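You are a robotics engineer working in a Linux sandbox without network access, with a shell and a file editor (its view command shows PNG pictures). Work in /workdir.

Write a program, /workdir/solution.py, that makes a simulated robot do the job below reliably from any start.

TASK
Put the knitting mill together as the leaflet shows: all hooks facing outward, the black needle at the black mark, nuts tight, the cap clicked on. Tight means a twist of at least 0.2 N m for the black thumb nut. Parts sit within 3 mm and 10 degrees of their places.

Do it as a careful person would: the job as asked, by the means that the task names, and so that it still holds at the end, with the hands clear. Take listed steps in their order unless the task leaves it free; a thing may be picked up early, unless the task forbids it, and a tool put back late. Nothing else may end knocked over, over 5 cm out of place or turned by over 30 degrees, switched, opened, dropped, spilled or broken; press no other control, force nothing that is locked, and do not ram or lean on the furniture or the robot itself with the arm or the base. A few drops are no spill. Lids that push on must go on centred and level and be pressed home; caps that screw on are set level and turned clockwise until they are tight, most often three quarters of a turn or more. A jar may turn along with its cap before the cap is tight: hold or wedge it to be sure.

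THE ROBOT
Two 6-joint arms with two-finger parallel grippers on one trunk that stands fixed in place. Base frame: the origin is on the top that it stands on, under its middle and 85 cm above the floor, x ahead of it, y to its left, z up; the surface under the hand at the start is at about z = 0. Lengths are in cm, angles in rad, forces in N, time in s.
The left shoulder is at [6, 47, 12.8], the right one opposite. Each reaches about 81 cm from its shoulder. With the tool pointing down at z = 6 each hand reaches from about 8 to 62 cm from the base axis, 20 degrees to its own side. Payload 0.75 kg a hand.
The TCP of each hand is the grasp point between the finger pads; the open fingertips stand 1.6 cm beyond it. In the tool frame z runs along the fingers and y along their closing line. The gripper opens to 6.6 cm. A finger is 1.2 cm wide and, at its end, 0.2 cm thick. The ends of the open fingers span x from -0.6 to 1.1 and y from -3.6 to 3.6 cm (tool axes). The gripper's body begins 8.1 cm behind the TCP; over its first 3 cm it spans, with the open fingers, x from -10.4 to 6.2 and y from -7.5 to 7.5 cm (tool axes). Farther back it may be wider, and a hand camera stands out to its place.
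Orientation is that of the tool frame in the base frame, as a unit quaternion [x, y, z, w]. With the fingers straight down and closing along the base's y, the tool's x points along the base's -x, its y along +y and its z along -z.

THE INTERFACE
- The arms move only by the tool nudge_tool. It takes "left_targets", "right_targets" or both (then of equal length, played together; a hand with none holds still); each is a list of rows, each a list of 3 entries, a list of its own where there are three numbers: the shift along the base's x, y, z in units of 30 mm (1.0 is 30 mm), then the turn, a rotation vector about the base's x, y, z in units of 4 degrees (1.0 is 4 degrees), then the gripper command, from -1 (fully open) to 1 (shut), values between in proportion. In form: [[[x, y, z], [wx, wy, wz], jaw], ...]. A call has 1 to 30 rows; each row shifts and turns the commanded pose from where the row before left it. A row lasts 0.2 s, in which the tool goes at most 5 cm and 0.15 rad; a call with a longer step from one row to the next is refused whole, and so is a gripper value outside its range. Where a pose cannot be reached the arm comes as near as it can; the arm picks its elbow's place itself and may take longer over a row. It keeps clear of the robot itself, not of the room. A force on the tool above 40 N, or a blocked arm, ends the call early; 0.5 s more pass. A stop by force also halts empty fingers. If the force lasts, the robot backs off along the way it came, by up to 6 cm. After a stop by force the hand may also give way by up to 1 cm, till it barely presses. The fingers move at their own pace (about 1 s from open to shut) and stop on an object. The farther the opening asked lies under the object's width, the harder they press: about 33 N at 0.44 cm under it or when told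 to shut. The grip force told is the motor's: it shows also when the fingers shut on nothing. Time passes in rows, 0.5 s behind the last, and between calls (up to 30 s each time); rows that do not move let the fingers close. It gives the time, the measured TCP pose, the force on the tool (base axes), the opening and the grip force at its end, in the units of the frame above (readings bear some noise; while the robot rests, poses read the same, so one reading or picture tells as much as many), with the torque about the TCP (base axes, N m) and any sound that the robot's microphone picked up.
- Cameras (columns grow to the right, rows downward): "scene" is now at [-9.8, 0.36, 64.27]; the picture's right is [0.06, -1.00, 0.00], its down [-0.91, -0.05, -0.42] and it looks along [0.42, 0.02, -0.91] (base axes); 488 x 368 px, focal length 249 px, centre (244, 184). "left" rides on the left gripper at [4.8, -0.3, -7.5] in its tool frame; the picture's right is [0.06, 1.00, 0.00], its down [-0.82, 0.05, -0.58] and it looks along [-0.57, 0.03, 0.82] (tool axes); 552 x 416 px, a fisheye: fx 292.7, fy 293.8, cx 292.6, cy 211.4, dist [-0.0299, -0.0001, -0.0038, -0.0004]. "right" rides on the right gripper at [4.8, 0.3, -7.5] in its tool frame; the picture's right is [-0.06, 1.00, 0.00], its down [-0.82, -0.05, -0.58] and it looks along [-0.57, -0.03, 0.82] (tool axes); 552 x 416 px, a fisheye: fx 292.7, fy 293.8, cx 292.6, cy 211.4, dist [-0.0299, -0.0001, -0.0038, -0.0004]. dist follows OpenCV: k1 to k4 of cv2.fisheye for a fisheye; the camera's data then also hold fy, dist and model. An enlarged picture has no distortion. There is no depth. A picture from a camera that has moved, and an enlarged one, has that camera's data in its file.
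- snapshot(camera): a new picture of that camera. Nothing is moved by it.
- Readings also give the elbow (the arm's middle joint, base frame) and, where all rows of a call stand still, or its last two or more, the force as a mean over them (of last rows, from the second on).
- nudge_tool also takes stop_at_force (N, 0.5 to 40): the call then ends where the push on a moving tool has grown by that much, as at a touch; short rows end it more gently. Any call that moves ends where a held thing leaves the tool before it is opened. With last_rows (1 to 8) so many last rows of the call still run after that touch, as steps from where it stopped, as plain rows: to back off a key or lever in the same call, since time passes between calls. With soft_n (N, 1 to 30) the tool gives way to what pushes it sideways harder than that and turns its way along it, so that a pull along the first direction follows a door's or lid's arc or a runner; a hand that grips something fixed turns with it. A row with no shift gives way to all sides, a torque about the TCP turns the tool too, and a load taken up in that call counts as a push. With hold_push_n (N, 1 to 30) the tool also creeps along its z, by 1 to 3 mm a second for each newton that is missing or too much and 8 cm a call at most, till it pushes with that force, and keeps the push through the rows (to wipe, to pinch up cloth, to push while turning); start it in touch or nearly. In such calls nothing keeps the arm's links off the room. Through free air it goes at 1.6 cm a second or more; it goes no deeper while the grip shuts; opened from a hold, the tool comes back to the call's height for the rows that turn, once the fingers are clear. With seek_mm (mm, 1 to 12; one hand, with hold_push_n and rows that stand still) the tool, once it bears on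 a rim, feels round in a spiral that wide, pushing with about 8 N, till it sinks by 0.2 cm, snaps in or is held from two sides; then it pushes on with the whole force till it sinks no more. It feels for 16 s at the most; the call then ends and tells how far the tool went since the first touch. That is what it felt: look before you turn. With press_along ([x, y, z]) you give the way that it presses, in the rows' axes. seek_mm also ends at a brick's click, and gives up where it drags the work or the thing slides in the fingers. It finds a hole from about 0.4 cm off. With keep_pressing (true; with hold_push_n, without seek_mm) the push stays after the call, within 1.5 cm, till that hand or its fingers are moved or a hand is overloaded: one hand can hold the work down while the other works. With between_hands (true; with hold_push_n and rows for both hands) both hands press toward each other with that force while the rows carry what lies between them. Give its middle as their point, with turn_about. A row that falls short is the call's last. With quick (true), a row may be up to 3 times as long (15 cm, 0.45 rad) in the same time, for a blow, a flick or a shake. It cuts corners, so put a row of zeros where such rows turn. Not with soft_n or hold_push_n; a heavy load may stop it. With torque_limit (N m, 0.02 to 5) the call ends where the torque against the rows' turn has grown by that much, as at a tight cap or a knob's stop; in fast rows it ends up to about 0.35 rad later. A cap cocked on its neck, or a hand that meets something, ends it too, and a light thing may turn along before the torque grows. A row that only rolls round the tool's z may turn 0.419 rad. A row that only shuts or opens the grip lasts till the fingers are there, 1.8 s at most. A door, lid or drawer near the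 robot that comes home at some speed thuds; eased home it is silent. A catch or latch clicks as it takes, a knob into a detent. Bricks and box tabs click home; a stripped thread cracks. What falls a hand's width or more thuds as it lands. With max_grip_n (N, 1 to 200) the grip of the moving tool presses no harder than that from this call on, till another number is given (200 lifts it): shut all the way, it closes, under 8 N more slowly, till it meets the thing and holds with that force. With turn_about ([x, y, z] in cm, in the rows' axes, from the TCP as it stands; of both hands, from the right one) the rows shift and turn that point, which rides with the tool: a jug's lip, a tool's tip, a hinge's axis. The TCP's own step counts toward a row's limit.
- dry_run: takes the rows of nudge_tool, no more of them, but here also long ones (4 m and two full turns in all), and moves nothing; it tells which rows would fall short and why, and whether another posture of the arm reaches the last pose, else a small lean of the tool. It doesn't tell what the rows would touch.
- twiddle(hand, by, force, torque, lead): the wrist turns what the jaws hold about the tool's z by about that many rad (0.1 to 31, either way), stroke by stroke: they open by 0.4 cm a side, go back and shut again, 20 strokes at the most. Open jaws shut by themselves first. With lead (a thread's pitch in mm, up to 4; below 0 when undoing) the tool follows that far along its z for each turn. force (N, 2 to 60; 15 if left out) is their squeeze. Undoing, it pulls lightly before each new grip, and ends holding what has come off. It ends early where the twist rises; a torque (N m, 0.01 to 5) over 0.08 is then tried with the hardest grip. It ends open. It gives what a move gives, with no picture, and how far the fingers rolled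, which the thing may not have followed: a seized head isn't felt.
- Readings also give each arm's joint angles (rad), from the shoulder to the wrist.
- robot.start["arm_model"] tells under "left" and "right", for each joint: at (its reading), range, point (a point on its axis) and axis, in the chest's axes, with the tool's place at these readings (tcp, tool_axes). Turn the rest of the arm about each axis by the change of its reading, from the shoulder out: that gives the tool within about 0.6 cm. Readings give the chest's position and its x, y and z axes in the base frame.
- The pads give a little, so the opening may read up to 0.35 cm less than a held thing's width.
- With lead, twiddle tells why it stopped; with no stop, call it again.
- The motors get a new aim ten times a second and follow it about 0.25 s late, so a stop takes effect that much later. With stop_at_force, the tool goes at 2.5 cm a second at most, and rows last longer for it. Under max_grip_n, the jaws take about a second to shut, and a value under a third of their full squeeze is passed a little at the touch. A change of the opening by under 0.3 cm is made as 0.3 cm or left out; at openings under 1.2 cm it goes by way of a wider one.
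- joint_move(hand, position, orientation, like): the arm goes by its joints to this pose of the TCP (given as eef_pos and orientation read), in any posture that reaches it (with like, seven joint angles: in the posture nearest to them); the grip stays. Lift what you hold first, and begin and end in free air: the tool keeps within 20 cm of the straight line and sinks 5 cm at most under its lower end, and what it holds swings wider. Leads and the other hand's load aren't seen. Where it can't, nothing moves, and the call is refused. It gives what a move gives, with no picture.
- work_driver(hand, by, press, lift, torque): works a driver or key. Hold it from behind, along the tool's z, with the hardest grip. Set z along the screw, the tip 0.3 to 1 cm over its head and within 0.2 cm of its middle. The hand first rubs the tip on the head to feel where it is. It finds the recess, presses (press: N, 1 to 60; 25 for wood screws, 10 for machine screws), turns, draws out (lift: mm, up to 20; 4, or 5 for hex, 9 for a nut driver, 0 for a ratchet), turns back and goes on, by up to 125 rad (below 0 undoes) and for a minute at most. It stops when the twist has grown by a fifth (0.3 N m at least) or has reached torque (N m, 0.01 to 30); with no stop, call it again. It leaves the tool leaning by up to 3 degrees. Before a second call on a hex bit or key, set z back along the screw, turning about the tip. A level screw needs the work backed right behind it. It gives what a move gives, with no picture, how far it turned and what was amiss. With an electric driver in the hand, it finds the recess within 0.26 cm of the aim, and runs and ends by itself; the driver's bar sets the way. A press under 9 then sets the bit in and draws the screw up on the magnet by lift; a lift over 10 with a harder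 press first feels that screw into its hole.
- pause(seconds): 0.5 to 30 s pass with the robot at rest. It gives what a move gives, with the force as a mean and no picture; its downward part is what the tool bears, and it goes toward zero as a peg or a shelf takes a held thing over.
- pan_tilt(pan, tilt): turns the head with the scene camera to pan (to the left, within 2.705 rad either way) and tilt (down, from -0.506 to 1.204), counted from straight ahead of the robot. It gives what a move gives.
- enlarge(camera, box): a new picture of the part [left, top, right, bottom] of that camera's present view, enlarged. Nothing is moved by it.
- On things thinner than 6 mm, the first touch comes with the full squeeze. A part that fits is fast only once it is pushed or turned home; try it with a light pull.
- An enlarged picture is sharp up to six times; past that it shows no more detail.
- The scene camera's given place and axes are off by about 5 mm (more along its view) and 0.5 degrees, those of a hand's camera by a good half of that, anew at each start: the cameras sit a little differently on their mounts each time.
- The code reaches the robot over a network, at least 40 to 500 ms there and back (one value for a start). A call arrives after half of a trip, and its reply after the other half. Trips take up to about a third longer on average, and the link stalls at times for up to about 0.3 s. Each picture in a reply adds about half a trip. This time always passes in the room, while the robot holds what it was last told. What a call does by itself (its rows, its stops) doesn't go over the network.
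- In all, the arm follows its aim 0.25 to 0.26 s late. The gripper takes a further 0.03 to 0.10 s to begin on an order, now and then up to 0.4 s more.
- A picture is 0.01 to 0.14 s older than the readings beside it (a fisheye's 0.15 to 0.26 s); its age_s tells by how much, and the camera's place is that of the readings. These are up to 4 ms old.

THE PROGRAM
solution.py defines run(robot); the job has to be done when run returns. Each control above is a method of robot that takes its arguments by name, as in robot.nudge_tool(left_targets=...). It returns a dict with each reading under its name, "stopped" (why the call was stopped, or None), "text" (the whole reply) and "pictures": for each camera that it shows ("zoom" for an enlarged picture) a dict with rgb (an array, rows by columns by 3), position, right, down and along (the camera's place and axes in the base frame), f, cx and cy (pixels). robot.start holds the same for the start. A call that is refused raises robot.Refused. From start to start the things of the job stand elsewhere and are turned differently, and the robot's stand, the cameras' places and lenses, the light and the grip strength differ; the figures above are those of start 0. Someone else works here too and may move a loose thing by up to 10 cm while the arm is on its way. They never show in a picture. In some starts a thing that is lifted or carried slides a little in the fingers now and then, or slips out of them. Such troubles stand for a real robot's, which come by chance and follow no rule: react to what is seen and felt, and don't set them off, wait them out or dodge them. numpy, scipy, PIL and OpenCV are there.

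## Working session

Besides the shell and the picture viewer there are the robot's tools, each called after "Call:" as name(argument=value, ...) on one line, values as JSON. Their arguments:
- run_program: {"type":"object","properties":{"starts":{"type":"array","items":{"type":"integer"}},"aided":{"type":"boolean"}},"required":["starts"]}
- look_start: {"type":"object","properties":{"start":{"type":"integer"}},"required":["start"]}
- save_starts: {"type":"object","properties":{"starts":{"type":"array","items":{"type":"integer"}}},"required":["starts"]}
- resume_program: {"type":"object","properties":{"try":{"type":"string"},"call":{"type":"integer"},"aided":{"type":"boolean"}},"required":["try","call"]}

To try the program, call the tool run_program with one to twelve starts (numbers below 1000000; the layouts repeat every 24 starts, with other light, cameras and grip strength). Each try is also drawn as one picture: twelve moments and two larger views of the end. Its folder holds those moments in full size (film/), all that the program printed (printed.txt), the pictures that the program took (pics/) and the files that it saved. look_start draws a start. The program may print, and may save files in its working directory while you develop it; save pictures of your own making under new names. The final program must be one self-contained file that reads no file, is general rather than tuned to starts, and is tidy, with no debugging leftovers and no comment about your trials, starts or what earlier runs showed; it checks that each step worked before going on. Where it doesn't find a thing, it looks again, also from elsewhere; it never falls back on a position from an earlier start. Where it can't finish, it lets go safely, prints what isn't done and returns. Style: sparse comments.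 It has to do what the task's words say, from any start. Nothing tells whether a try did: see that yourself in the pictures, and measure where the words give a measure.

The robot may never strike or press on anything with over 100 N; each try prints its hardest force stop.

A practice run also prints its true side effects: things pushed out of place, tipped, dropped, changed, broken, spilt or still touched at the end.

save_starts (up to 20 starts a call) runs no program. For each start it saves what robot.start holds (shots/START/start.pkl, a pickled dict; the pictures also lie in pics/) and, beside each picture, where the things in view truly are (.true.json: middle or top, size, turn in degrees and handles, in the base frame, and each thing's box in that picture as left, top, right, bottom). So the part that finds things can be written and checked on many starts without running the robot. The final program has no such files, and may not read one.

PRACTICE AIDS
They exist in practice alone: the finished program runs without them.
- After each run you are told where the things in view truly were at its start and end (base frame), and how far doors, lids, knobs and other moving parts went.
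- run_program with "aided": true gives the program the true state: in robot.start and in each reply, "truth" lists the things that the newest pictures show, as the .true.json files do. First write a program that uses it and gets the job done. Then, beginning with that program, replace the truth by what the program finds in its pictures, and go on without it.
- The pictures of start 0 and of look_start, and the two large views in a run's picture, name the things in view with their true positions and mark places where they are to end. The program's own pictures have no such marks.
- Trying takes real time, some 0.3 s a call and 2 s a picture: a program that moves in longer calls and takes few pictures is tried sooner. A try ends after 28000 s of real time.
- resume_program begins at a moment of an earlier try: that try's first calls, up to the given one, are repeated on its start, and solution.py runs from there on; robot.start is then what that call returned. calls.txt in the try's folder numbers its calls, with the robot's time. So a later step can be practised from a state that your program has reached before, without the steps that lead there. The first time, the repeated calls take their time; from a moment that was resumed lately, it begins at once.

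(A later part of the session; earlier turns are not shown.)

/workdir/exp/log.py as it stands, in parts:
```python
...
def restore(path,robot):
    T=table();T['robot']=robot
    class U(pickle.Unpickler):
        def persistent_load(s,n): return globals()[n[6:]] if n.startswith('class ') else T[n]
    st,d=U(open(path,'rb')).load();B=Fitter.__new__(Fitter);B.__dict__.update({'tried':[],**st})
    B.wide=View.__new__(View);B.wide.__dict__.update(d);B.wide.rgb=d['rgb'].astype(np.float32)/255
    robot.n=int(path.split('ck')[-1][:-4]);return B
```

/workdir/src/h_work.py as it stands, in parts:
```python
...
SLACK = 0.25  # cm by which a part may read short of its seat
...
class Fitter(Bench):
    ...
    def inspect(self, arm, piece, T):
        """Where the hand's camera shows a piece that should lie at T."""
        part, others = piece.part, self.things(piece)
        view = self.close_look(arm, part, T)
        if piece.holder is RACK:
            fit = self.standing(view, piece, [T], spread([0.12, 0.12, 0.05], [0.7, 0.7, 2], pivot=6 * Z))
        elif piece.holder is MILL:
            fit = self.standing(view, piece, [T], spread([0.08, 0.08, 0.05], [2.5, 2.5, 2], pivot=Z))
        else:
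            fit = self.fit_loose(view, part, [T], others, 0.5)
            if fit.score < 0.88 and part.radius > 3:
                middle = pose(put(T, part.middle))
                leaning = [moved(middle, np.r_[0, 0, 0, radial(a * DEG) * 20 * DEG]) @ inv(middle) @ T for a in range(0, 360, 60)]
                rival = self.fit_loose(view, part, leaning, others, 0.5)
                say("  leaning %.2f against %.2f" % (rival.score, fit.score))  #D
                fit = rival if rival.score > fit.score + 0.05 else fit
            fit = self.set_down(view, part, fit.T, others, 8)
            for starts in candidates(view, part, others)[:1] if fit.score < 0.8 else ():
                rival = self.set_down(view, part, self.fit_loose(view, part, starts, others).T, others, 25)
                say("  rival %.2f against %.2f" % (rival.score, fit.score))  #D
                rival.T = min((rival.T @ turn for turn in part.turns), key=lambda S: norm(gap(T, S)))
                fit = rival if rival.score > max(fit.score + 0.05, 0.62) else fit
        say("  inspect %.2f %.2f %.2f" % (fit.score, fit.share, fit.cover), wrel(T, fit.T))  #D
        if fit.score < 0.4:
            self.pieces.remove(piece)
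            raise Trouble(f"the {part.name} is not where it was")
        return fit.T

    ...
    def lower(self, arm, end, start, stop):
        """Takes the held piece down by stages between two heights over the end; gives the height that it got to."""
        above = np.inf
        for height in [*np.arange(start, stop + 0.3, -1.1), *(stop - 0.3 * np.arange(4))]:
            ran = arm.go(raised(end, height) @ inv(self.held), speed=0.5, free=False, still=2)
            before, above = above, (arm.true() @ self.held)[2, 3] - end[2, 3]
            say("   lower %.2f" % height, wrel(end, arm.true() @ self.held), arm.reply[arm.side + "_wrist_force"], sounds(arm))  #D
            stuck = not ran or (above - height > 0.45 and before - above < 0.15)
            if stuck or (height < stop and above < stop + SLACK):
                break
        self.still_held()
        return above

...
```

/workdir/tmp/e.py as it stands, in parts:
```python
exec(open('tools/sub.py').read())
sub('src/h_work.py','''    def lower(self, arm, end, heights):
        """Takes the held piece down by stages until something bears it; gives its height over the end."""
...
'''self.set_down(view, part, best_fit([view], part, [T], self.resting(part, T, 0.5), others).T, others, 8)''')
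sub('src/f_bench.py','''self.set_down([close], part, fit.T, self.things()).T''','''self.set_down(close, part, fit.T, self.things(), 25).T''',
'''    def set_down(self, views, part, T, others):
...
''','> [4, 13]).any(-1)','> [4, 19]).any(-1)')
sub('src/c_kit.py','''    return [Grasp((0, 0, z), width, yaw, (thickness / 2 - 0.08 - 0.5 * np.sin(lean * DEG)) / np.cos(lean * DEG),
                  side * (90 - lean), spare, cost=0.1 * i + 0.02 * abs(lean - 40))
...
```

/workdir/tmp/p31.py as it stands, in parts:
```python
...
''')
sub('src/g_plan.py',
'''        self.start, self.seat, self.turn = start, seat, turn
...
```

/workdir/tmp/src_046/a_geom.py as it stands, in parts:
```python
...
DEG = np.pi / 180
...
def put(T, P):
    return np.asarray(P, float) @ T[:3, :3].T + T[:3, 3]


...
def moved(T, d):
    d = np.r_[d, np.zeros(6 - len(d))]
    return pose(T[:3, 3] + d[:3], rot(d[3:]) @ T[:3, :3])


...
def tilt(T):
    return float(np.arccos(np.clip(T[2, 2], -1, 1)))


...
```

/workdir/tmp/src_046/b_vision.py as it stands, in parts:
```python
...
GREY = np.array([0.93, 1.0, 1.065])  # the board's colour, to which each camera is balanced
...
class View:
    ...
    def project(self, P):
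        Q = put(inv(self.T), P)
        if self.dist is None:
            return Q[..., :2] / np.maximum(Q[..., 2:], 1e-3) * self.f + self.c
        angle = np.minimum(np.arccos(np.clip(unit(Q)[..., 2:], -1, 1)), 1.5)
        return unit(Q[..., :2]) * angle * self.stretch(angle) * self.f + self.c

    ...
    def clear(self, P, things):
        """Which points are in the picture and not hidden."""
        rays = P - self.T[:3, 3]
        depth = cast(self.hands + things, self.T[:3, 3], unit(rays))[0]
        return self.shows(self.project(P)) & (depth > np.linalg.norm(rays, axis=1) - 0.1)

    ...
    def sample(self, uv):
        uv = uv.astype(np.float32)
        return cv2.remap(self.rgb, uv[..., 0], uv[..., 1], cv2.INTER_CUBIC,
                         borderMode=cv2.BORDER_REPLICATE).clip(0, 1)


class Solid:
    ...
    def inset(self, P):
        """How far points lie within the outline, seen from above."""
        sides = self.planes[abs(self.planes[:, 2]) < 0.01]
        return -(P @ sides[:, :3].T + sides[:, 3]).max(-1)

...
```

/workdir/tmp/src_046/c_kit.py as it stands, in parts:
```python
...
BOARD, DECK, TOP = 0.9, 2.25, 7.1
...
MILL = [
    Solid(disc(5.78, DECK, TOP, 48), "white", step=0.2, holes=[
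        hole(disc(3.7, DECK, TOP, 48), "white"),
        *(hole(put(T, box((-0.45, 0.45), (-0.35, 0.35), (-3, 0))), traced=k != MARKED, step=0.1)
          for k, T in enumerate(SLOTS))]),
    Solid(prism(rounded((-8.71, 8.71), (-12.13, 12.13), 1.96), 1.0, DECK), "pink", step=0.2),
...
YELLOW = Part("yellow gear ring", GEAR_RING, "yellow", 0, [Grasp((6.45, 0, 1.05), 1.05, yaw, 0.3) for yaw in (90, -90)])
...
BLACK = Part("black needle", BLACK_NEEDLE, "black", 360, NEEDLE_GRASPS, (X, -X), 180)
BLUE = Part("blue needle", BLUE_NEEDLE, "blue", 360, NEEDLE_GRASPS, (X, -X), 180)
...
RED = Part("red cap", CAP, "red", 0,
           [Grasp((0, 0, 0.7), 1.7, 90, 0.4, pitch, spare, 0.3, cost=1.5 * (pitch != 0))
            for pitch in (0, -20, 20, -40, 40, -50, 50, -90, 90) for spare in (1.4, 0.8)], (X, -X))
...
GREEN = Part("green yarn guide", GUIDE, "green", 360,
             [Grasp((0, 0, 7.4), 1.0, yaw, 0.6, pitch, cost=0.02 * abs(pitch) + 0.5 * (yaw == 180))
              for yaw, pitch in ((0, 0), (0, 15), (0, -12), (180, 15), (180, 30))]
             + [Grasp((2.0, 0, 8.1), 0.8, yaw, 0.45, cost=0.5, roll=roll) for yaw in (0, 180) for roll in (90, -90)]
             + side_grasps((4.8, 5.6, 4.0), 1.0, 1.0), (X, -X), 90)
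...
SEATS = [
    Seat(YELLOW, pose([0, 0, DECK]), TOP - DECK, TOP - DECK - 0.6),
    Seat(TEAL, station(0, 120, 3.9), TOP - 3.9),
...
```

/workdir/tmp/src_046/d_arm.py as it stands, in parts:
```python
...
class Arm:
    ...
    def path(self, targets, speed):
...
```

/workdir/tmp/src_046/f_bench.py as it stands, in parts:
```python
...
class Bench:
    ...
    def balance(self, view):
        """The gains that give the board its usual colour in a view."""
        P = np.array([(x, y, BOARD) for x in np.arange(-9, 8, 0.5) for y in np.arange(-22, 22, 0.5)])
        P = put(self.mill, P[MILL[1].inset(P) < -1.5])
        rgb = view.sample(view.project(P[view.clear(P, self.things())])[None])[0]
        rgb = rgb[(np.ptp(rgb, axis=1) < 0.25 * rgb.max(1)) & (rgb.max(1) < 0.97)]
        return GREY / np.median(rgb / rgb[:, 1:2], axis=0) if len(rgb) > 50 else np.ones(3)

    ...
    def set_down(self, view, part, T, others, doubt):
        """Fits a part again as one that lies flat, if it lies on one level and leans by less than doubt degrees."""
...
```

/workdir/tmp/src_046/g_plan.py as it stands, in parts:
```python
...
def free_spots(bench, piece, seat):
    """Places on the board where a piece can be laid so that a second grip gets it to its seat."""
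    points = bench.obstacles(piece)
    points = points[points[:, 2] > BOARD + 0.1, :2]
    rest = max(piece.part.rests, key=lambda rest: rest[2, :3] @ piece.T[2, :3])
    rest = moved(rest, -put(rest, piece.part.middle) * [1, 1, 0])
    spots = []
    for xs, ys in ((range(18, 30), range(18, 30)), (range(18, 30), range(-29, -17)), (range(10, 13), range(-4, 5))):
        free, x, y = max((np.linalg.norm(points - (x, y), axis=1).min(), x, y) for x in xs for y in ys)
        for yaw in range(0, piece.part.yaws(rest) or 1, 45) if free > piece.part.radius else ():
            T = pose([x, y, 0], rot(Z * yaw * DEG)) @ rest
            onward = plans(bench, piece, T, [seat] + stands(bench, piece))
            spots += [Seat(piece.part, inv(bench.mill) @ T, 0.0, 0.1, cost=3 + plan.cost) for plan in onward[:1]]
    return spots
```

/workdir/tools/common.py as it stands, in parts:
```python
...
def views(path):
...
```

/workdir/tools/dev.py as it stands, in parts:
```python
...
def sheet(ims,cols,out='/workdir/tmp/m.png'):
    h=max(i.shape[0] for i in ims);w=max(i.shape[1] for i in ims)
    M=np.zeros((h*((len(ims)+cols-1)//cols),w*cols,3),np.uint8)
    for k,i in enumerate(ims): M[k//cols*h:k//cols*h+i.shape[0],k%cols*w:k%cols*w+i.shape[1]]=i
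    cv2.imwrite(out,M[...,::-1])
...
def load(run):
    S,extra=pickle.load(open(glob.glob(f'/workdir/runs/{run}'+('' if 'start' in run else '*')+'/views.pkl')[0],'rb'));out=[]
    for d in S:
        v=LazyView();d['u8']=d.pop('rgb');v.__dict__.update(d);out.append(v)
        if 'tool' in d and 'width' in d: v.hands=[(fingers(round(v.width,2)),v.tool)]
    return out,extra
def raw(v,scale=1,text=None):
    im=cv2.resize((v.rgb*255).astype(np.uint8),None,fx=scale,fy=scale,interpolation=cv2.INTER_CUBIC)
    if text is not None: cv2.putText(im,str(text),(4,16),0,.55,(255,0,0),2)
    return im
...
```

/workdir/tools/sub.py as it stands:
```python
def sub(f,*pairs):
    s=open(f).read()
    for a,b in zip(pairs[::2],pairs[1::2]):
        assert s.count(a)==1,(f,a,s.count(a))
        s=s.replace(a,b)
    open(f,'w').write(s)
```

View /workdir/tmp/m.png

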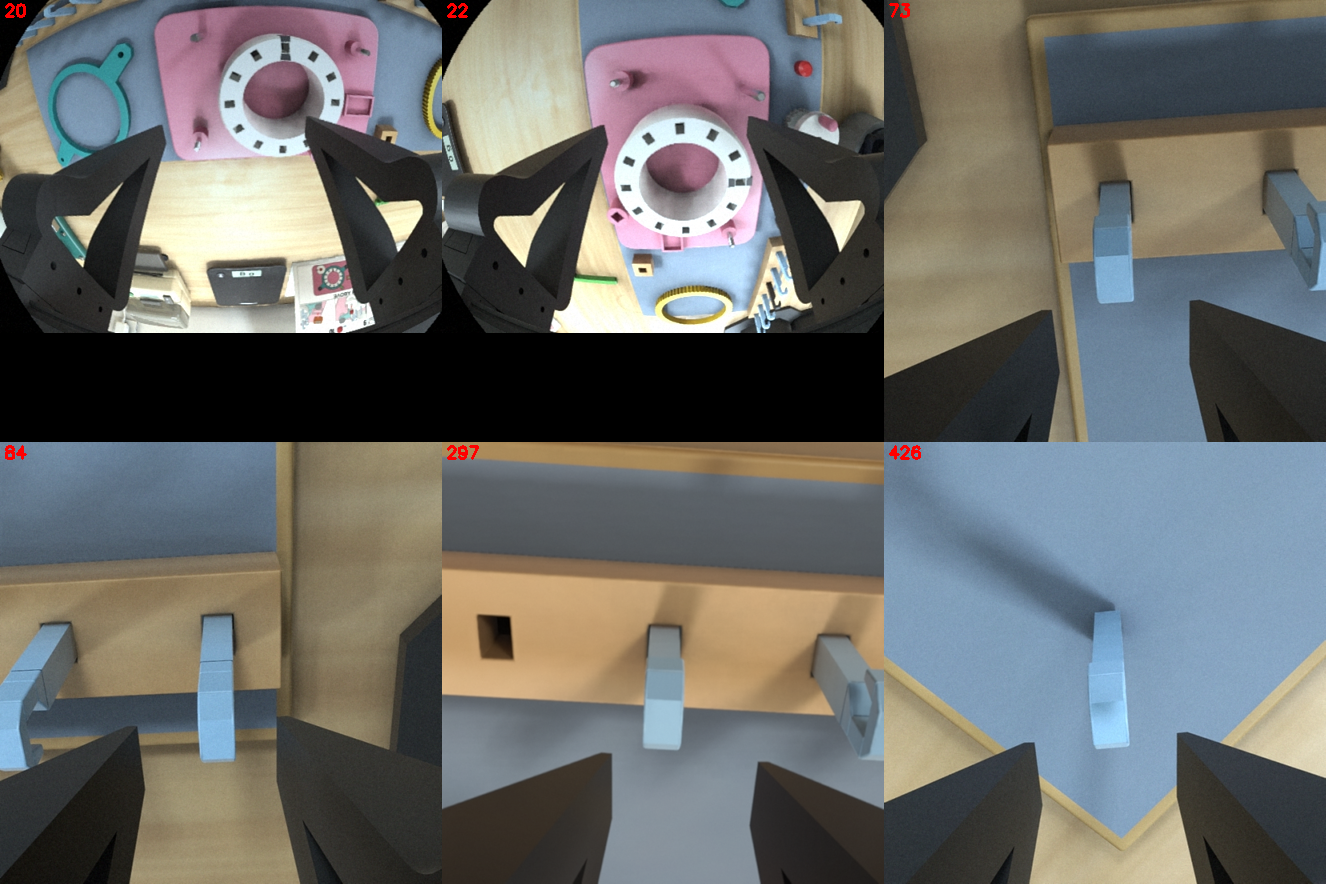

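```bash
cd /workdir; cat exp/log.py; cat tmp/c1.py | head -30; grep -h "  gain" runs/0[34]*/log.txt | awk '{print}' | sort | uniq -c | sort -k3,3 | head -150 | cut -c1-60 | paste - - - | head -60
```

```text
import pickle, time
np.set_printoptions(precision=2, suppress=True, linewidth=200)
SAVED=[];LAGLOG=[];LOG=[]
def say(*a):
    LOG.append(' '.join(str(x) for x in a))
def keep(v,tag,a=None,**k):
    if a is not None: k.update(side=a.side,width=a.width)
    d=dict(v.__dict__);d['rgb']=(v.rgb*255).round().astype(np.uint8);d['hands']=[];d.pop('fingers',0);d['tag']=tag;d.update(k);SAVED.append(d);say('   [%d %s]'%(len(SAVED)-1,tag));return v
def dump(extra=None):
    pickle.dump((SAVED,extra),open('views.pkl','wb'));pickle.dump(LAGLOG,open('lag.pkl','wb'));open('log.txt','w').write('\n'.join(LOG)+'\n')
MM=np.r_[[10]*3,[57.3]*3]
def rel(A,Bt):
    D=inv(A)@Bt;return (np.r_[D[:3,3],rotvec(D[:3,:3])]*MM).round(1)
def wrel(A,Bt): return (gap(A,Bt)*MM).round(1)
def sounds(a): return [l[:90] for l in a.reply['text'].split('\n')[0:] if not l.startswith(('left_','right_','chest','head pan','left joints','right joints','t:','stops so far')) and l.strip() and l not in QUIET]
QUIET=set();MOUTH=False
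def brief(r): return ' / '.join(l for l in r['text'].split('\n') if not any(l.startswith(k) for k in ('left_','right_','chest','head pan','left joints','right joints')))
TRUTH={}
class Spy:
    def __init__(s,r): s.r=r;s.n=0;s.t=0
    def __getattr__(s,k):
        f=getattr(s.r,k)
        if k in('start','Refused'): return f
        def g(**a):
            r=f(**a);s.n+=1;s.t=r.get('t',s.t)
            if r.get('truth'):
                TRUTH['now']=r['truth']
            return r
        return g
def truth(name,near=None):
    L=TRUTH.get('now',[]);L=L.get('things',[]) if isinstance(L,dict) else L
    L=[t for t in L if name in t['name']]
    if near is not None: L=sorted(L,key=lambda t:norm(np.array(t['centre'][:2])-near[:2]))[:1]
    return [{k:v for k,v in t.items() if k not in('box',)} for t in L]
def guarded(body,ck=None):
    def run(robot):
        robot=Spy(robot);B=restore(ck,robot) if ck else Fitter(robot)
        try: body(B,robot)
        except Exception:
            import traceback;say(traceback.format_exc());print(traceback.format_exc()[-600:])
        finally: dump(dict(mill=B.mill))
    return run

def table():
    G=globals();T={}
    for k,v in list(G.items()):
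        if isinstance(v,Part):
            T['part '+k]=v
            for i,g in enumerate(v.grasps): T.setdefault('grasp %s %d'%(k,i),g)
    for k in ('MILL','RACK','BLOCK'): T[k]=G[k]
    for i,s in enumerate(SEATS): T['seat %d'%i]=s
    return T
def checkpoint(B,k):
    ids={id(v):n for n,v in table().items()};ids[id(B.robot)]='robot'
    class P(pickle.Pickler):
        def persistent_id(s,o): return ids.get(id(o)) or ('class '+o.__name__ if isinstance(o,type) and globals().get(o.__name__) is o else None)
    wide,B.wide=B.wide,None;d=dict(wide.__dict__);d['rgb']=(wide.rgb*255).astype(np.uint8)
    for a in B.arms: a.whole.rgb=None;a.reply={k:v for k,v in a.reply.items() if k!='pictures'}
    P(open('ck%d.pkl'%B.robot.n,'wb')).dump((B.__dict__,d));B.wide=wide
    say('# ck seat',k,'call',B.robot.n)
def restore(path,robot):
    T=table();T['robot']=robot
    class U(pickle.Unpickler):
        def persistent_load(s,n): return globals()[n[6:]] if n.startswith('class ') else T[n]
    st,d=U(open(path,'rb')).load();B=Fitter.__new__(Fitter);B.__dict__.update({'tried':[],**st})
    B.wide=View.__new__(View);B.wide.__dict__.update(d);B.wide.rgb=d['rgb'].astype(np.float32)/255
    robot.n=int(path.split('ck')[-1][:-4]);return B
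exec(open('/workdir/tools/dev.py').read())
src=open('/workdir/exp/log.py').read();exec(src[src.index('def table'):src.index('def checkpoint')]);exec(src[src.index('def restore'):])
class R: n=0
B=restore('runs/043_start37/ck801.pkl',R());pc=[p for p in B.pieces if p.part is RED][0]
def show(P):
    for p in P:
        T=p.start@p.grasp.T;print(p.arm.side,'%.1f'%p.cost,'yaw %d lean %d open %.1f'%(heading(-T[:3,0])/DEG,180-tilt(T)/DEG,p.grasp.opening),'z',T[:3,2].round(2),'palm min x %.1f'%put(T,PALM[0].corners)[:,0].min(),'nearest %.1f'%np.linalg.norm(put(T,PALM[0].edges[:,0])[:,:2],axis=1).min())
show(plans(B,pc,pc.T,[SEATS[17]]))
      1   gain [0.91 1.   1.1 ] [0.94 1.   1.06]	      1   gain [0.93 1.   1.03] [0.95 1.   1.  ]	      1   gain [0.93 1.   1.05] [0.99 1.   0.99]
      1   gain [0.93 1.   1.06] [0.96 1.   1.05]	      1   gain [0.93 1.   1.07] [1.   1.   1.05]	      1   gain [0.94 1.   1.03] [0.96 1.   1.01]
      1   gain [0.94 1.   1.07] [0.98 1.   1.01]	      1   gain [0.94 1.   1.08] [0.95 1.   1.02]	      2   gain [0.94 1.   1.02] [0.96 1.   1.01]
      1   gain [0.95 1.   1.05] [0.96 1.   1.06]	      2   gain [0.95 1.   1.05] [0.98 1.   1.03]	      1   gain [0.96 1.   0.99] [0.96 1.   1.01]
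      1   gain [0.96 1.   1.02] [0.94 1.   1.07]	      1   gain [0.96 1.   1.02] [0.98 1.   1.01]	      1   gain [0.96 1.   1.03] [0.97 1.   1.  ]
      1   gain [0.96 1.   1.04] [0.96 1.   1.06]	      1   gain [0.96 1.   1.06] [0.98 1.   1.04]	      1   gain [0.96 1.   1.07] [0.96 1.   1.06]
      1   gain [0.96 1.   1.07] [1.01 1.   1.01]	      1   gain [0.96 1.   1.09] [0.96 1.   1.06]	      2   gain [0.96 1.   1.02] [0.98 1.   1.  ]
      2   gain [0.96 1.   1.03] [0.96 1.   1.01]	      1   gain [0.97 1.   0.98] [1.01 1.   0.95]	      1   gain [0.97 1.   0.99] [0.97 1.   1.01]
      1   gain [0.97 1.   1.01] [0.95 1.   1.  ]	      1   gain [0.97 1.   1.01] [1.02 1.   0.96]	      1   gain [0.97 1.   1.02] [1.1  1.   0.96]
      1   gain [0.97 1.   1.03] [0.96 1.   1.04]	      1   gain [0.97 1.   1.03] [0.96 1.   1.05]	      1   gain [0.97 1.   1.05] [0.98 1.   1.05]
      1   gain [0.97 1.   1.05] [1.   1.   1.05]	      1   gain [0.97 1.   1.06] [1.01 1.   1.02]	      1   gain [0.97 1.   1.07] [0.97 1.   1.06]
      2   gain [0.97 1.   0.98] [0.96 1.   0.99]	      2   gain [0.97 1.   1.03] [0.99 1.   1.  ]	      1   gain [0.98 1.   0.99] [1.04 1.   0.98]
      1   gain [0.98 1.   1.02] [1.01 1.   1.02]	      1   gain [0.98 1.   1.03] [0.98 1.   1.05]	      1   gain [0.98 1.   1.04] [0.94 1.   1.07]
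      1   gain [0.98 1.   1.04] [1.01 1.   1.01]	      1   gain [0.98 1.   1.05] [0.98 1.   1.05]	      1   gain [0.98 1.   1.06] [0.95 1.   1.02]
      2   gain [0.98 1.   1.03] [0.97 1.   1.02]	      2   gain [0.98 1.   1.04] [0.97 1.   1.02]	      1   gain [0.99 1.   0.97] [1.01 1.   0.96]
      1   gain [0.99 1.   0.98] [0.98 1.   1.01]	      1   gain [0.99 1.   1.  ] [1.   1.   0.99]	      1   gain [0.99 1.   1.  ] [1.02 1.   0.96]
      1   gain [0.99 1.   1.01] [0.96 1.   1.04]	      1   gain [0.99 1.   1.02] [0.94 1.   1.06]	      1   gain [0.99 1.   1.02] [0.96 1.   1.05]
      1   gain [0.99 1.   1.02] [0.97 1.   1.  ]	      1   gain [0.99 1.   1.02] [1.1  1.   0.96]	      2   gain [0.99 1.   1.  ] [0.97 1.   0.99]
      3   gain [0.99 1.   1.  ] [0.99 1.   1.02]	      1   gain [1.   1.   0.95] [0.97 1.   1.01]	      1   gain [1.   1.   0.95] [1.01 1.   0.95]
      1   gain [1.   1.   0.95] [1.05 1.   0.93]	      1   gain [1.   1.   0.96] [0.99 1.   0.96]	      1   gain [1.   1.   0.97] [0.98 1.   1.01]
      1   gain [1.   1.   0.98] [1.03 1.   0.96]	      1   gain [1.   1.   1.02] [0.98 1.   1.04]	      1   gain [1. 1. 1.] [0.97 1.   1.05]
      1   gain [1. 1. 1.] [1.01 1.   0.96]	      2   gain [1.   1.   0.98] [0.96 1.   0.99]	      2   gain [1.   1.   0.98] [0.96 1.   1.02]
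      2   gain [1.   1.   0.98] [0.99 1.   1.  ]	      2   gain [1.   1.   0.99] [0.97 1.   0.99]	      2   gain [1. 1. 1.] [0.96 1.   1.02]
      1   gain [1.01 1.   0.95] [1.05 1.   0.93]	      1   gain [1.01 1.   0.97] [1.04 1.   0.98]	      1   gain [1.01 1.   0.97] [1.05 1.   0.96]
      1   gain [1.01 1.   0.99] [1.   1.   0.99]	      1   gain [1.01 1.   1.  ] [0.97 1.   1.05]	      2   gain [1.01 1.   0.95] [0.97 1.   0.97]
      3   gain [1.01 1.   1.01] [0.99 1.   1.02]	      1   gain [1.02 1.   0.95] [0.97 1.   0.97]	      1   gain [1.02 1.   0.95] [1.04 1.   0.94]
      1   gain [1.02 1.   0.96] [1. 1. 1.]	      1   gain [1.02 1.   0.97] [1.03 1.   0.97]	      1   gain [1.02 1.   0.98] [1.04 1.   0.98]
      1   gain [1.02 1.   1.  ] [0.96 1.   1.05]	      1   gain [1.02 1.   1.01] [0.99 1.   0.99]	      1   gain [1.02 1.   1.02] [0.98 1.   1.05]
      2   gain [1.02 1.   0.96] [1.04 1.   0.94]	      1   gain [1.03 1.   0.95] [0.97 1.   0.97]	      1   gain [1.03 1.   0.95] [1.04 1.   0.94]
      1   gain [1.03 1.   0.96] [1. 1. 1.]	      1   gain [1.03 1.   1.02] [0.97 1.   1.06]	      2   gain [1.03 1.   0.96] [0.99 1.   0.98]
      2   gain [1.03 1.   0.97] [1.05 1.   0.96]	      1   gain [1.04 1.   0.94] [0.99 1.   0.96]	      1   gain [1.04 1.   0.96] [1.03 1.   0.97]
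      1   gain [1.04 1.   0.96] [1.04 1.   0.98]	      2   gain [1.04 1.   0.93] [1.05 1.   0.96]	      1   gain [1.06 1.   0.95] [0.98 1.   1.  ]
      1   gain [1.06 1.   0.95] [1.03 1.   0.96]	      1   gain [1.06 1.   0.97] [1.05 1.   0.96]	      2   gain [1.06 1.   0.95] [0.99 1.   0.98]
      1   gain [1.07 1.   0.95] [0.98 1.   1.  ]		
```

```bash
cd /workdir; cat > tmp/g1.py <<'E'
exec(open('tools/dev.py').read())
import os
def bal(view,mill,lim):
    P = np.array([(x, y, BOARD) for x in np.arange(-9, 8, 0.5) for y in np.arange(-22, 22, 0.5)])
    P = put(mill, P[MILL[1].inset(P) < -1.5])
    rgb = view.sample(view.project(P[view.clear(P, [(MILL,mill)])])[None])[0]
    n=len(rgb)
    rgb = rgb[(np.ptp(rgb, axis=1) < lim * rgb.max(1)) & (rgb.max(1) < 0.97)]
    return (GREY / np.median(rgb / rgb[:, 1:2], axis=0) if len(rgb) > 50 else np.ones(3)),len(rgb)/max(n,1)
for d in sorted(glob.glob('runs/04[36]_start*')+glob.glob('runs/038_start*')):
    if not os.path.exists(d+'/views.pkl'): continue
    V,ex=load(d[5:])
    m=[v.mill for v in V if getattr(v,'mill',None) is not None][0]
    out=d[5:]
    for side in('left','right'):
        C=[v for v in V if v.tag=='calib' and v.side==side]
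        for lim in(.25,.45):
            r=[bal(v,m,lim) for v in C];g=np.median([x[0] for x in r],0)
            out+=' | %.3f %.3f %.2f'%(g[0],g[2],np.median([x[1] for x in r]))
    S=V[0]
    for lim in(.25,.45):
        g,n=bal(S,m,lim);out+=' || %.3f %.3f %.2f'%(g[0],g[2],n)
    print(out)
E
python3 tmp/g1.py
```

```text
043_start37 | 1.001 0.979 0.84 | 1.001 0.979 0.88 | 0.973 0.983 0.81 | 0.973 0.985 0.88 || 0.964 0.995 0.85 || 0.966 0.999 0.96
043_start38 | 0.990 0.996 0.81 | 0.991 0.996 0.89 | 1.010 0.989 0.80 | 1.011 0.990 0.87 || 0.999 0.990 0.83 || 1.002 0.993 0.96
043_start41 | 0.999 0.980 0.77 | 1.001 0.982 0.89 | 1.062 0.950 0.72 | 1.065 0.951 0.86 || 1.027 0.959 0.77 || 1.030 0.962 0.95
046_start48 | 0.970 1.058 0.85 | 0.971 1.058 0.90 | 0.980 1.020 0.81 | 0.981 1.021 0.87 || 1.015 1.019 0.84 || 1.016 1.020 0.95
046_start50 | 0.984 1.030 0.75 | 0.984 1.031 0.84 | 1.021 1.020 0.78 | 1.022 1.022 0.86 || 0.981 1.050 0.79 || 0.984 1.053 0.96
046_start51 | 0.991 0.972 0.83 | 0.991 0.972 0.91 | 1.000 1.000 0.05 | 1.119 0.918 0.83 || 1.013 0.964 0.82 || 1.015 0.965 0.95
046_start52 | 0.937 1.016 0.78 | 0.938 1.016 0.84 | 0.956 0.995 0.77 | 0.958 0.997 0.88 || 0.961 1.008 0.82 || 0.963 1.011 0.95
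046_start54 | 0.983 1.041 0.84 | 0.984 1.042 0.91 | 0.963 1.066 0.82 | 0.964 1.067 0.90 || 1.015 1.013 0.84 || 1.016 1.014 0.96
046_start55 | 0.952 1.053 0.78 | 0.953 1.054 0.84 | 0.952 1.048 0.78 | 0.953 1.051 0.88 || 0.984 1.031 0.81 || 0.989 1.035 0.95
046_start56 | 0.959 1.018 0.77 | 0.964 1.021 0.88 | 1.002 0.973 0.76 | 1.003 0.977 0.87 || 0.977 1.013 0.79 || 0.984 1.021 0.95
046_start57 | 0.967 1.049 0.74 | 0.969 1.050 0.83 | 0.934 1.073 0.76 | 0.937 1.078 0.88 || 0.996 1.047 0.81 || 1.000 1.050 0.93
046_start58 | 0.990 1.025 0.83 | 0.990 1.025 0.90 | 1.018 1.000 0.81 | 1.024 1.003 0.86 || 0.955 1.055 0.84 || 0.959 1.057 0.94
046_start59 | 0.958 1.033 0.84 | 0.959 1.033 0.89 | 0.991 1.022 0.81 | 0.992 1.024 0.87 || 0.974 1.002 0.85 || 0.976 1.005 0.96
046_start60 | 0.999 0.959 0.83 | 1.000 0.960 0.88 | 1.038 0.941 0.75 | 1.041 0.944 0.87 || 0.992 0.964 0.82 || 0.998 0.966 0.95
046_start61 | 0.967 1.032 0.84 | 0.968 1.033 0.90 | 0.934 1.059 0.83 | 0.935 1.059 0.93 || 0.959 1.046 0.88 || 0.960 1.047 0.98
```

```bash
cd /workdir; cat > tmp/p1.py <<'E'
exec(open('tools/sub.py').read())
sub('src/f_bench.py','< 0.25 * rgb.max(1))','< 0.45 * rgb.max(1))')
sub('src/g_plan.py','''    rest = moved(rest, -put(rest, piece.part.middle) * [1, 1, 0])
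''','''    if piece.part in (BLUE, BLACK, GREEN) and rest is piece.part.rests[0]:
        return []  # it would topple
    rest = moved(rest, -put(rest, piece.part.middle) * [1, 1, 0])
''')
sub('src/h_work.py','''        above = np.inf
        for height in''','''        above, firm = np.inf, self.plan.piece.part is not YELLOW  # a fingertip would wedge between that ring and the drum
        for height in''','''if stuck or (height < stop and above < stop + SLACK):''','''if stuck or (above < stop + SLACK and (height < stop or not firm)):''')
sub('src/c_kit.py','TOP - DECK, TOP - DECK - 0.6)','TOP - DECK, TOP - DECK - 0.55)')
E
python3 tmp/p1.py; sed -n '/^== 17/,$p' runs/046_start58/log.txt | grep -v "review\|sink\|scene\]" | cut -c1-170 | head -120
```

```text
== 17 red cap right cost 0.26 t 1216.1 call 585  yaw/lean [(170, 0), (79, 0)]
   [105 red cap]
  rival 0.68 against 0.00
  inspect 0.68 0.37 0.84 [16.7 35.9  0.4  5.3 -6.9 -0. ]
# ck seat 17 call 587
== 17 red cap right cost 0.39 t 1225.9 call 588  yaw/lean [(-170, 9), (79, 0)]
   [106 red cap]
  inspect 0.81 0.50 0.92 [-3.7 -0.4  0.2 -0.3 19.2  0.1]
# ck seat 17 call 590
== 17 red cap right cost 1.99 t 1235.0 call 591  yaw/lean [(8, 11), (79, 20)]
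   [107 red cap]
  rival 0.74 against 0.77
  inspect 0.77 0.50 0.84 [  2.5  -0.6  -0.3  -4.5 -12.3  -0.2]
# ck seat 17 call 594
== 17 red cap right cost 0.80 t 1250.2 call 595  yaw/lean [(169, 0), (79, 0)]
   [108 red cap]
  rival 0.70 against 0.68
  inspect 0.68 0.34 0.83 [-1.2 -0.   1.9  1.8 12.2  0.2]
# ck seat 17 call 598
== 17 red cap right cost 2.32 t 1266.0 call 599  yaw/lean [(-11, 8), (79, 20)]
   [109 red cap]
  inspect 0.81 0.55 0.86 [  1.1   0.1  -1.8  -2.  -12.9   0. ]
# ck seat 17 call 602
== 17 red cap right cost 0.89 t 1282.1 call 603  yaw/lean [(169, 1), (79, 0)]
   [110 red cap]
  rival 0.72 against 0.71
  inspect 0.71 0.47 0.77 [ 0.4 -0.7  0.3 -0.6  0.9  0. ]
  at grasp [ 0.2 -0.6  0.9  0.  -0.  -0. ]
  width 1.61 [ 0.2 -1.3 -1.5 -0.3  0.  -0. ]
   [111 wide]
   [112 red cap]
   mill 0.68 n 165 [-1.2  0.   0.3  0.1  0.8  0.1]
  in hand 0.56 0.25 [-0.1  0.1 -0.6  0.3  0.1  0. ] slid 0.57 [-0.1  0.2 -1.2 -1.7  0.1 -0. ] width 1.61
   landmark 1.66 [-0.2  0.   0. ]
   [113 landmark]
   lower 0.65 [ 0.4  0.5  7.5 -0.  -0.  -0. ] [0.6, 2.5, 6.5] []
   lower 0.30 [-0.1  0.6  3.4 -0.1 -0.  -0.1] [1.1, 1.4, 5.4] []
   lower 0.00 [-0.2  0.2  0.6 -0.  -0.1 -0.1] [-0.5, 2.8, 9.0] []
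   [114 red cap]
   margin []
  check 0.69 0.41 0.79 [ 0.4 -0.2  1.6  0.   0.   0.8]
   mill 0.67 n 163 [-0.9  0.1  0.3  0.2  0.5  0.1]
   [115 red cap]
   margin []
  check 0.69 0.42 0.78 [ 0.3  0.1  2.1 -0.1 -0.2 -0.9]
   press 0 [ 0.4  0.2  0.5  0.  -0.   0. ] [1.6, 3.2, 10.3]
   press 4 [ 0.2  0.1  0.4  0.  -0.   0. ] [1.0, 3.2, 15.0]
   press 8 [-0.1  0.3  0.5  0.2  0.1  0. ] [0.6, 0.4, 16.5]
   press 12 [ 0.1  0.2  0.5  0.1 -0.1 -0.1] [-1.1, -3.1, 16.0]
   press 16 [ 0.   0.3  0.4  0.1 -0.1 -0.1] [-2.0, -3.9, 17.2]
   HEARD snap
   press 20 [ 0.1 -0.  -0.4 -0.  -0.  -0.1] [0.1, 0.4, 25.0]
# ck seat 18 call 637
== 18 orange row counter left cost 0.41 t 1352.9 call 638  yaw/lean [(-61, 0), (-91, 0)]
   [116 orange row counter]
  inspect 0.98 0.93 0.98 [-0.6  0.5 -0.5 -0.1  0.3  0. ]
  at grasp [-0.1 -0.   1.2 -0.3  0.2  0. ]
  width 1.89 [-0.2  0.2  0.4 -0.2  0.1 -0.1]
   [117 wide]
   [118 orange row counter]
   mill 0.55 n 149 [ 1.2 -0.   0.3 -0.1 -0.2  0. ]
  in hand 0.76 0.60 [0.5 0.2 0.1 0.1 0.1 0. ] slid 0.76 [0.5 0.2 0.1 0.1 0.1 0. ] width 1.89
   landmark 1.87 [ 0.4 -0.2  0. ]
   [119 landmark]
   lower 0.40 [ 0.   0.4  3.7 -0.  -0.2  0.1] [1.5, -0.7, 4.4] []
   lower 0.00 [-0.   0.2  0.9 -0.1 -0.1  0.1] [-0.4, -1.9, 10.8] []
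   lower -0.30 [-0.   0.3  0.9 -0.1 -0.1  0. ] [1.2, -2.5, 17.2] []
   [120 orange row counter]
   margin []
  check 0.76 0.58 0.90 [ 0.1 -1.2  0.6 -2.9 -1.3 -0.1]
# ck seat 19 call 658
== 19 green yarn guide right cost 8.44 t 1395.0 call 658 staged yaw/lean [(82, 32), (-56, 60)]
   [121 green yarn guide]
  leaning 0.70 against 0.64
  rival 0.51 against 0.72
  inspect 0.72 0.52 0.89 [  2.3  -4.6   6.2  -5.3 -20.8   0.5]
# ck seat 19 call 661
!! no grip is found for the green yarn guide t 1437.2 call 661 [[], []]
# ck seat 19 call 661
  track 0.63 [ 0.1 -0.1  0.   0.   0.   0. ]
  rack 0.82 [ 10.46 -23.19] 
  rack 0.58 [10.5  23.11] 
  spot green yarn guide 0.97 [34.34 -7.69  0.77]
green yarn guide [ 367.8  -34.8   18.2  -18.6 -124.6  124. ]
# ck seat 19 call 671
== 19 green yarn guide right cost 6.57 t 1478.2 call 671 staged yaw/lean [(-100, 22), (124, 70)]
   [128 green yarn guide]
  inspect 0.99 0.85 0.99 [  5.9  -0.4 -14.2   4.7  33.3  -0.8]
# ck seat 19 call 673
== 19 green yarn guide right cost 9.27 t 1523.8 call 673 staged yaw/lean [(57, 46), (-56, 50)]
   [129 green yarn guide]
  leaning 0.87 against 0.83
  inspect 0.87 0.59 0.93 [-1.4 -2.2  2.2  2.4 -0.1  0.1]
  at grasp [-0.6 -0.4 -0.2 -0.   0.1  0.1]
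  width 0.87 [-0.   0.2 -0.2  0.2  0.1  0. ]
   [130 wide]
   [131 green yarn guide]
   mill 0.51 n 120 [ 0.3 -2.3  0.  -1.4 -1.2  0.3]
  in hand 0.64 0.36 [-0.2  0.6 -1.6 -0.1  0.2  0.8] slid 0.65 [-0.2  0.8 -1.7 -0.   0.2  0.8] width 0.87
   landmark 2.61 [-0.6  0.6  0. ]
   [132 landmark]
   lower 1.75 [ 0.7  0.1 18.3 -0.  -0.3 -0. ] [4.6, 1.6, 7.5] []
   lower 0.65 [ 0.9 -0.1  6.4 -0.  -0.1 -0.2] [0.5, 0.0, 4.7] []
   lower 0.00 [ 0.6 -0.2  0.  -0.1  0.  -0. ] [2.1, 2.6, 4.4] []
   lower -0.30 [ 0.6  0.6 -1.1  0.1  0.  -0.1] [3.7, 1.2, 6.1] []
# ck seat 19 call 698
== 19 green yarn guide left cost 1.02 t 1609.7 call 698  yaw/lean [(34, 0), (-146, 0)]
   [133 green yarn guide]
   margin [0.4, 0.4, 0.4]
  inspect 0.85 0.61 0.88 [ 1.9 -0.1 -0.4  0.4 -0.3 -0.6]
  at grasp [ 0.4 -0.2  1.1  0.1 -0.1  0. ]
  width 0.87 [ 0.2 -0.  -1.4  0.1 -0.1 -0. ]
   [134 wide]
   [135 green yarn guide]
   mill 0.72 n 316 [ 0.8  0.1  0.6 -0.3 -0.6 -0.1]
  in hand 0.76 0.65 [ 0.4 -0.2 -0.4 -0.3 -0.4  0. ] slid 0.76 [ 0.4 -0.2 -0.4 -0.3 -0.4  0. ] width 0.87
   landmark 3.02 [-0.6 -0.2  0. ]
   [136 landmark]
   lower 1.75 [-0.4  0.4 19.7 -0.   0.   0.2] [-3.1, 4.9, 1.1] []
   lower 0.65 [ 0.4  0.4 10.2 -0.2 -0.1  0.2] [0.9, -1.0, 5.0] []
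```

```bash
cd /workdir; cat > tmp/v58.py <<'E'
exec(open('tools/dev.py').read())
V,_=load('046_start58')
ims=[raw(V[i],0.6,i) for i in (105,106,107,108,109,110,121,128,129)]
sheet(ims,3)
E
python3 tmp/v58.py; sed -n 80,210p src/e_find.py
```

```text
        """The overlap and pose of the part, turned as T, when it rests at that height and shows about uv."""
        T = raised(T, floor - put(T, self.part.corners)[:, 2].min())
        middle = put(T, self.part.middle)
        goal = self.view.on_plane(uv, middle[2])
        T = moved(T, goal - middle)
        for _ in range(2):
            drawn = self.drawn(T)[self.part.colours[0]]
            if drawn.any():
                T = moved(T, goal - self.view.on_plane(self.uv[drawn].mean(0), middle[2]))
        return self.overlap(T), T


def candidates(view, part, others, least=0.2, leans=(15, 30)):
    """Rough poses, the likeliest first, from blobs of the part's colour and size within the work area."""
    found, places, mask = [], [], view.mask(part.colours[0])
    for blob in blobs(ndimage.binary_closing(mask > 0.5, iterations=2), 5)[:40] + blobs(mask > 0.7, 8)[:20]:
        blob = blob[::len(blob) // 600 + 1]
        depth, known = cast(view.hands + others, view.T[:3, 3], view.rays(blob))
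        under = np.maximum(view.T[2, 3] + view.rays(blob)[:, 2] * depth, BOARD)
        new = np.where(known == "hole", "black", known) != part.colours[0]
        if new.sum() < 4:
            continue
        blob, floor = blob[new], np.percentile(under[new], 30)
        P = view.on_plane(blob, floor + 1)
        (x, y), radius = cv2.minEnclosingCircle(P[:, :2].astype(np.float32))
        if (not (0.3 < radius / part.radius < 1.7 and -8 < x < 55 and abs(y) < 55)
                or any(np.hypot(x - u, y - v) < 0.7 * r for u, v, r in places)):
            continue
        places.append((x, y, radius))
        patch, uv = Patch(view, part, np.array([x, y, floor + 1]), others), blob.mean(0)
        tried = [(*patch.rated(spin(yaw * DEG) @ rest, floor, uv), (way, yaw // 90))
                 for way, rest in enumerate(part.rests) for yaw in np.arange(0, part.yaws(rest) or 1, 12)]
        score, flat, _ = max(tried, key=lambda t: t[0])
        if score < 0.55 and part.radius > 3:
            tried += [(*patch.rated(pose(R=rot(radial(way * DEG) * lean * DEG)) @ flat, floor, uv), "leaning")
                      for lean in leans for way in range(0, 360, 30)]
        tried.sort(key=lambda t: -t[0])
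        rivals = [T for i, (score, T, kind) in enumerate(tried)
                  if i < 3 or (score > 0.8 * tried[0][0] and all(t[2] != kind for t in tried[:i]))]
        found.append((tried[0][0], rivals))
    return [poses for score, poses in sorted(found, key=lambda f: -f[0]) if score > least]


def best_fit(views, part, starts, prior, others, guess=None):
    """The fit, from any of the starts, that agrees best with the edges and colours; it gets a score."""
    middle = put(starts[0], part.middle)
    patch = Patch(views[0], part, middle, others)
    reach = np.clip(0.25 * views[0].scale(middle), 4, 12)
    fits = [Fit(views, part.shape, T if guess is None else guess, prior, others,
                (1.5 * reach, reach, 0.5 * reach + 1, 2.5, 2), T) for T in starts]
    for fit in fits:
        fit.score, fit.cover = 0.6 * patch.overlap(fit.T) + 0.4 * min(1, fit.share / 0.75), patch.cover(fit.T)
    return max(fits, key=lambda fit: fit.score)


GRID = np.arange(-55, 55, 0.25)


def from_above(view, z):
    """Points of a level plane and their colours."""
    ground = np.stack(np.meshgrid(GRID, GRID, [z], indexing="ij"), -1)[:, :, 0]
    return ground, view.sample(view.project(ground))


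def spot_board(view, mill):
    """The grey board that the mill stands on."""
    ground, rgb = from_above(view, BOARD)
    ground = ground[::2, ::2]
    grey = (rgb[..., 0] < 1.15 * rgb[..., 2])[::2, ::2] & (likeness("teal", rgb[::2, ::2]) < 0.5)
    eye = view.T[:3, 3]
    hidden = np.isfinite(cast([(MILL, mill)], eye, unit(ground.reshape(-1, 3) - eye))[0]).reshape(grey.shape)
    labels = ndimage.label(ndimage.binary_opening(grey & ~ndimage.binary_dilation(hidden), iterations=2))[0]
    near = labels[ndimage.binary_dilation(hidden, iterations=5)]
    P = put(inv(mill), ground[np.isin(labels, near[near > 0]) | (hidden & (near.max() == 0))])
    low, high = np.percentile(P, (0.2, 99.8), axis=0) + [[-0.6], [0.6]]
    return [Solid(box((low[0], high[0]), (low[1], high[1]), (0, BOARD)), "board", step=0.3, traced=False)]


def spot_holders(view, board, mill):
    """Rough poses of the wooden racks on the board, and of the wooden block with its dark hole."""
    ground, rgb = from_above(view, BOARD + 2)
    wood, light = likeness("wood", rgb), rgb.max(2)
    local = put(inv(mill), ground)
    free = (board[0].inset(local) > 1) & (MILL[1].inset(local) < -1)
    best, turn = np.zeros(wood.shape), np.zeros(wood.shape)
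    u, v = np.meshgrid(*[np.arange(-42, 43) * 0.25] * 2, indexing="ij")
    for angle in np.arange(-90, 90, 3) * DEG:
        across, along = u * np.cos(angle) + v * np.sin(angle), v * np.cos(angle) - u * np.sin(angle)
        kernels = ((abs(across - at) < half) & (abs(along) < 10.4) for at, half in ((0, 1.2), (-2.6, 0.6), (2.6, 0.6)))
        bar, left, right = (cv2.filter2D(wood, -1, k / k.sum()) for k in kernels)
        score = (bar - np.maximum(left, right)) * free
        turn[score > best] = angle
        best = np.maximum(best, score)
    racks = []
    while best.max() > 0.3 and len(racks) < 3:
        at = np.unravel_index(best.argmax(), best.shape)
        racks.append(pose(ground[at] - 2 * Z, rot(Z * turn[at])))
        free &= (abs(put(inv(racks[-1]), ground))[..., :2] > [4, 19]).any(-1)
        best *= free
    rim = np.pad(np.zeros((7, 7)), 1, constant_values=1 / 32)
    score = free * cv2.filter2D(wood, -1, rim) * (1 - cv2.blur(light, (3, 3)) / cv2.filter2D(light + 0.01, -1, rim))
    return racks, pose(ground.reshape(-1, 3)[score.argmax()] - 2 * Z, mill[:3, :3]) if score.max() > 0.2 else None


def read_rack(view, guess):
    """A rack's exact pose with the needles that stand in it."""

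    def shanks(T, heights):
        points = box((-0.2, 0.2), (-0.1, 0.1), heights)
        rgb = np.array([view.sample(view.project(put(T, points + Y * at))[None]).mean((0, 1))
                        for y in RACK_HOLES for at in (y, y - 1.8 * np.sign(y))])
        red, _, blue = (rgb[::2] / np.median(rgb[rgb[:, 0] >= np.median(rgb[:, 0])], axis=0)).T
        return np.maximum(blue - red, 1 - red), blue

    def needles(T):
        away = spin(np.pi * (T[0, 0] > 0))
        return [(BLUE if blue > 0.75 else BLACK, T @ pose([0, y, 0]) @ away)
                for y, contrast, blue in zip(RACK_HOLES, *shanks(T, (3.8, 4.2, 4.6))) if contrast > 0.3]

    rack = max((guess @ pose([x, y, 0]) for x in (0, -0.3, 0.3) for y in np.arange(-1.8, 1.8, 0.1)),
               key=lambda T: shanks(T, (2.0, 2.3))[0].sum())
    shape = RACK + [Solid(put(inv(rack) @ T, box((-0.4, 0.4), (-0.3, 0.3), (2, 5))), part.colours[0], step=0.08)
                    for part, T in needles(rack)]
    fit = Fit([view], shape, rack, spread([0.5, 0.5, 0.03], [0.1, 0.1, 2]), reaches=(7, 4, 2.5, 2))
    return fit, needles(fit.T)
```

View /workdir/tmp/m.png

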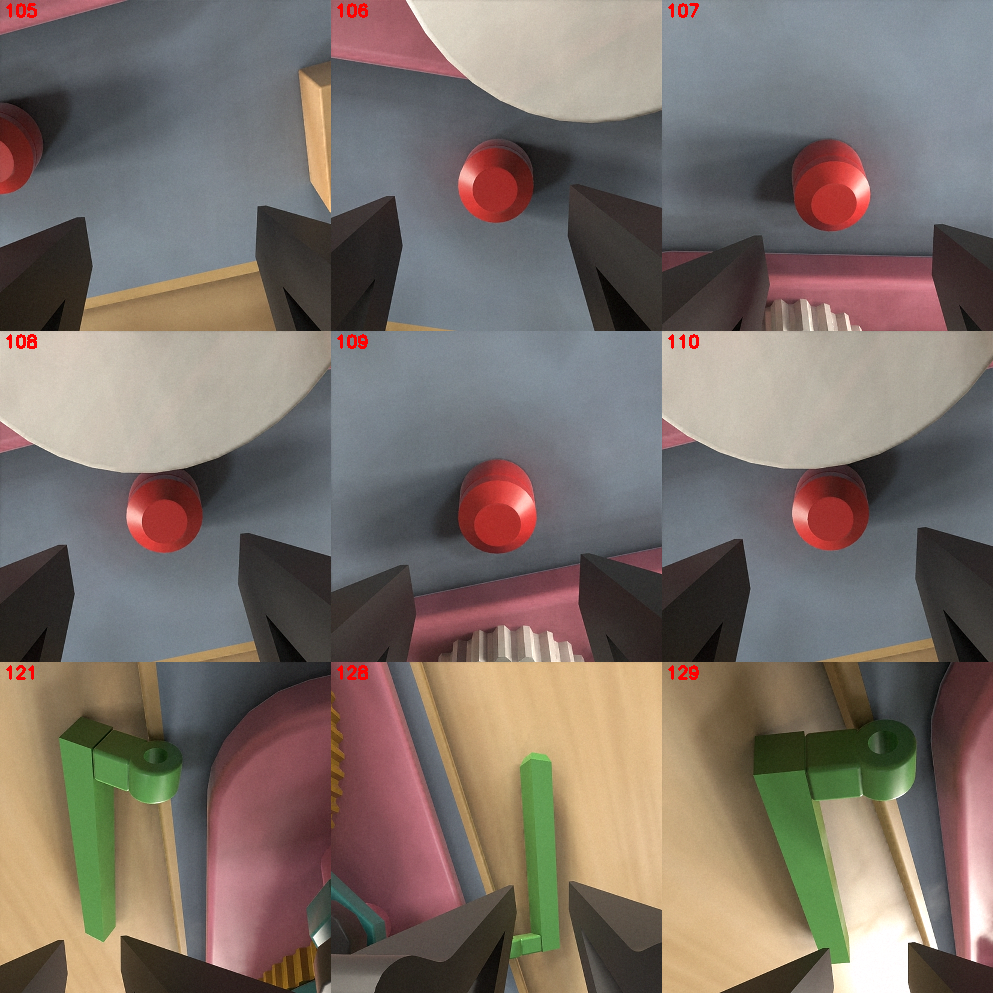

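```bash
cd /workdir; cat > tmp/p2.py <<'E'
exec(open('tools/sub.py').read())
sub('src/h_work.py','fit = self.set_down(view, part, fit.T, others, 8)','fit = self.set_down(view, part, fit.T, others, 8 if part.radius > 3 else 25)')
E
python3 tmp/p2.py; cat > tmp/c2.py <<'E'
exec(open('/workdir/tools/dev.py').read())
src=open('/workdir/exp/log.py').read();exec(src[src.index('def table'):src.index('def checkpoint')]);exec(src[src.index('def restore'):])
class R: n=0
B=restore('runs/046_start58/ck587.pkl',R());pc=[p for p in B.pieces if p.part is RED][0]
V,_=load('046_start58')
for i in range(105,111):
    v=V[i];B.close_look=lambda *a,**k:v
    T=B.inspect(B.arms[1],pc,v.T0);print(i,T[:3,3],tilt(T)/DEG)
E
python3 tmp/c2.py
```

```text
  rival 0.59 against 0.00
  inspect 0.00 0.00 0.00 [-0.   0.   0.   0.1  0.2 -0. ]Traceback (most recent call last):
  File "/workdir/tmp/c2.py", line 8, in <module>
    T=B.inspect(B.arms[1],pc,v.T0);print(i,T[:3,3],tilt(T)/DEG)
  File "<string>", line 78, in inspect
Trouble: the red cap is not where it was
```

```bash
cd /workdir; sed -i 's/range(105,111)/range(106,111)/' tmp/c2.py; python3 tmp/c2.py; grep -h "twist" runs/046*/log.txt | awk '{printf "%s ", $2}'
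```

```text
  inspect 0.81 0.49 0.92 [-3.6 -0.5  0.2 -0.7 19.   0.3]
106 [11.586 -5.914  0.948] 12.727377980623627
  rival 0.74 against 0.77
  inspect 0.77 0.50 0.84 [  2.6  -0.6  -0.3  -4.5 -12.3  -0.2]
107 [11.84  -5.964  0.917] 0.48534463041613685
  rival 0.70 against 0.72
  inspect 0.72 0.47 0.78 [ 0.2 -0.2  0.4 -0.2  0.1  0. ]
108 [11.863 -5.989  0.96 ] 0.260088461763124
  inspect 0.81 0.55 0.86 [  1.1   0.1  -1.8  -2.  -12.9   0. ]
109 [11.829 -5.95   0.928] 0.9918580753599359
  rival 0.72 against 0.70
  inspect 0.70 0.45 0.77 [ 0.3 -0.6  0.3  0.   0.8  0. ]
110 [11.863 -6.01   0.954] 0.27322807535815496
0.29 0.31 0.31 0.32 0.26 0.24 0.24 0.29 0.31 0.29 0.29 0.30 0.32 0.31 0.26 0.26 0.20 0.29 0.27 0.30 0.30 0.31 0.30 0.30 0.29 0.32 0.29 0.22 0.20 0.27 
```

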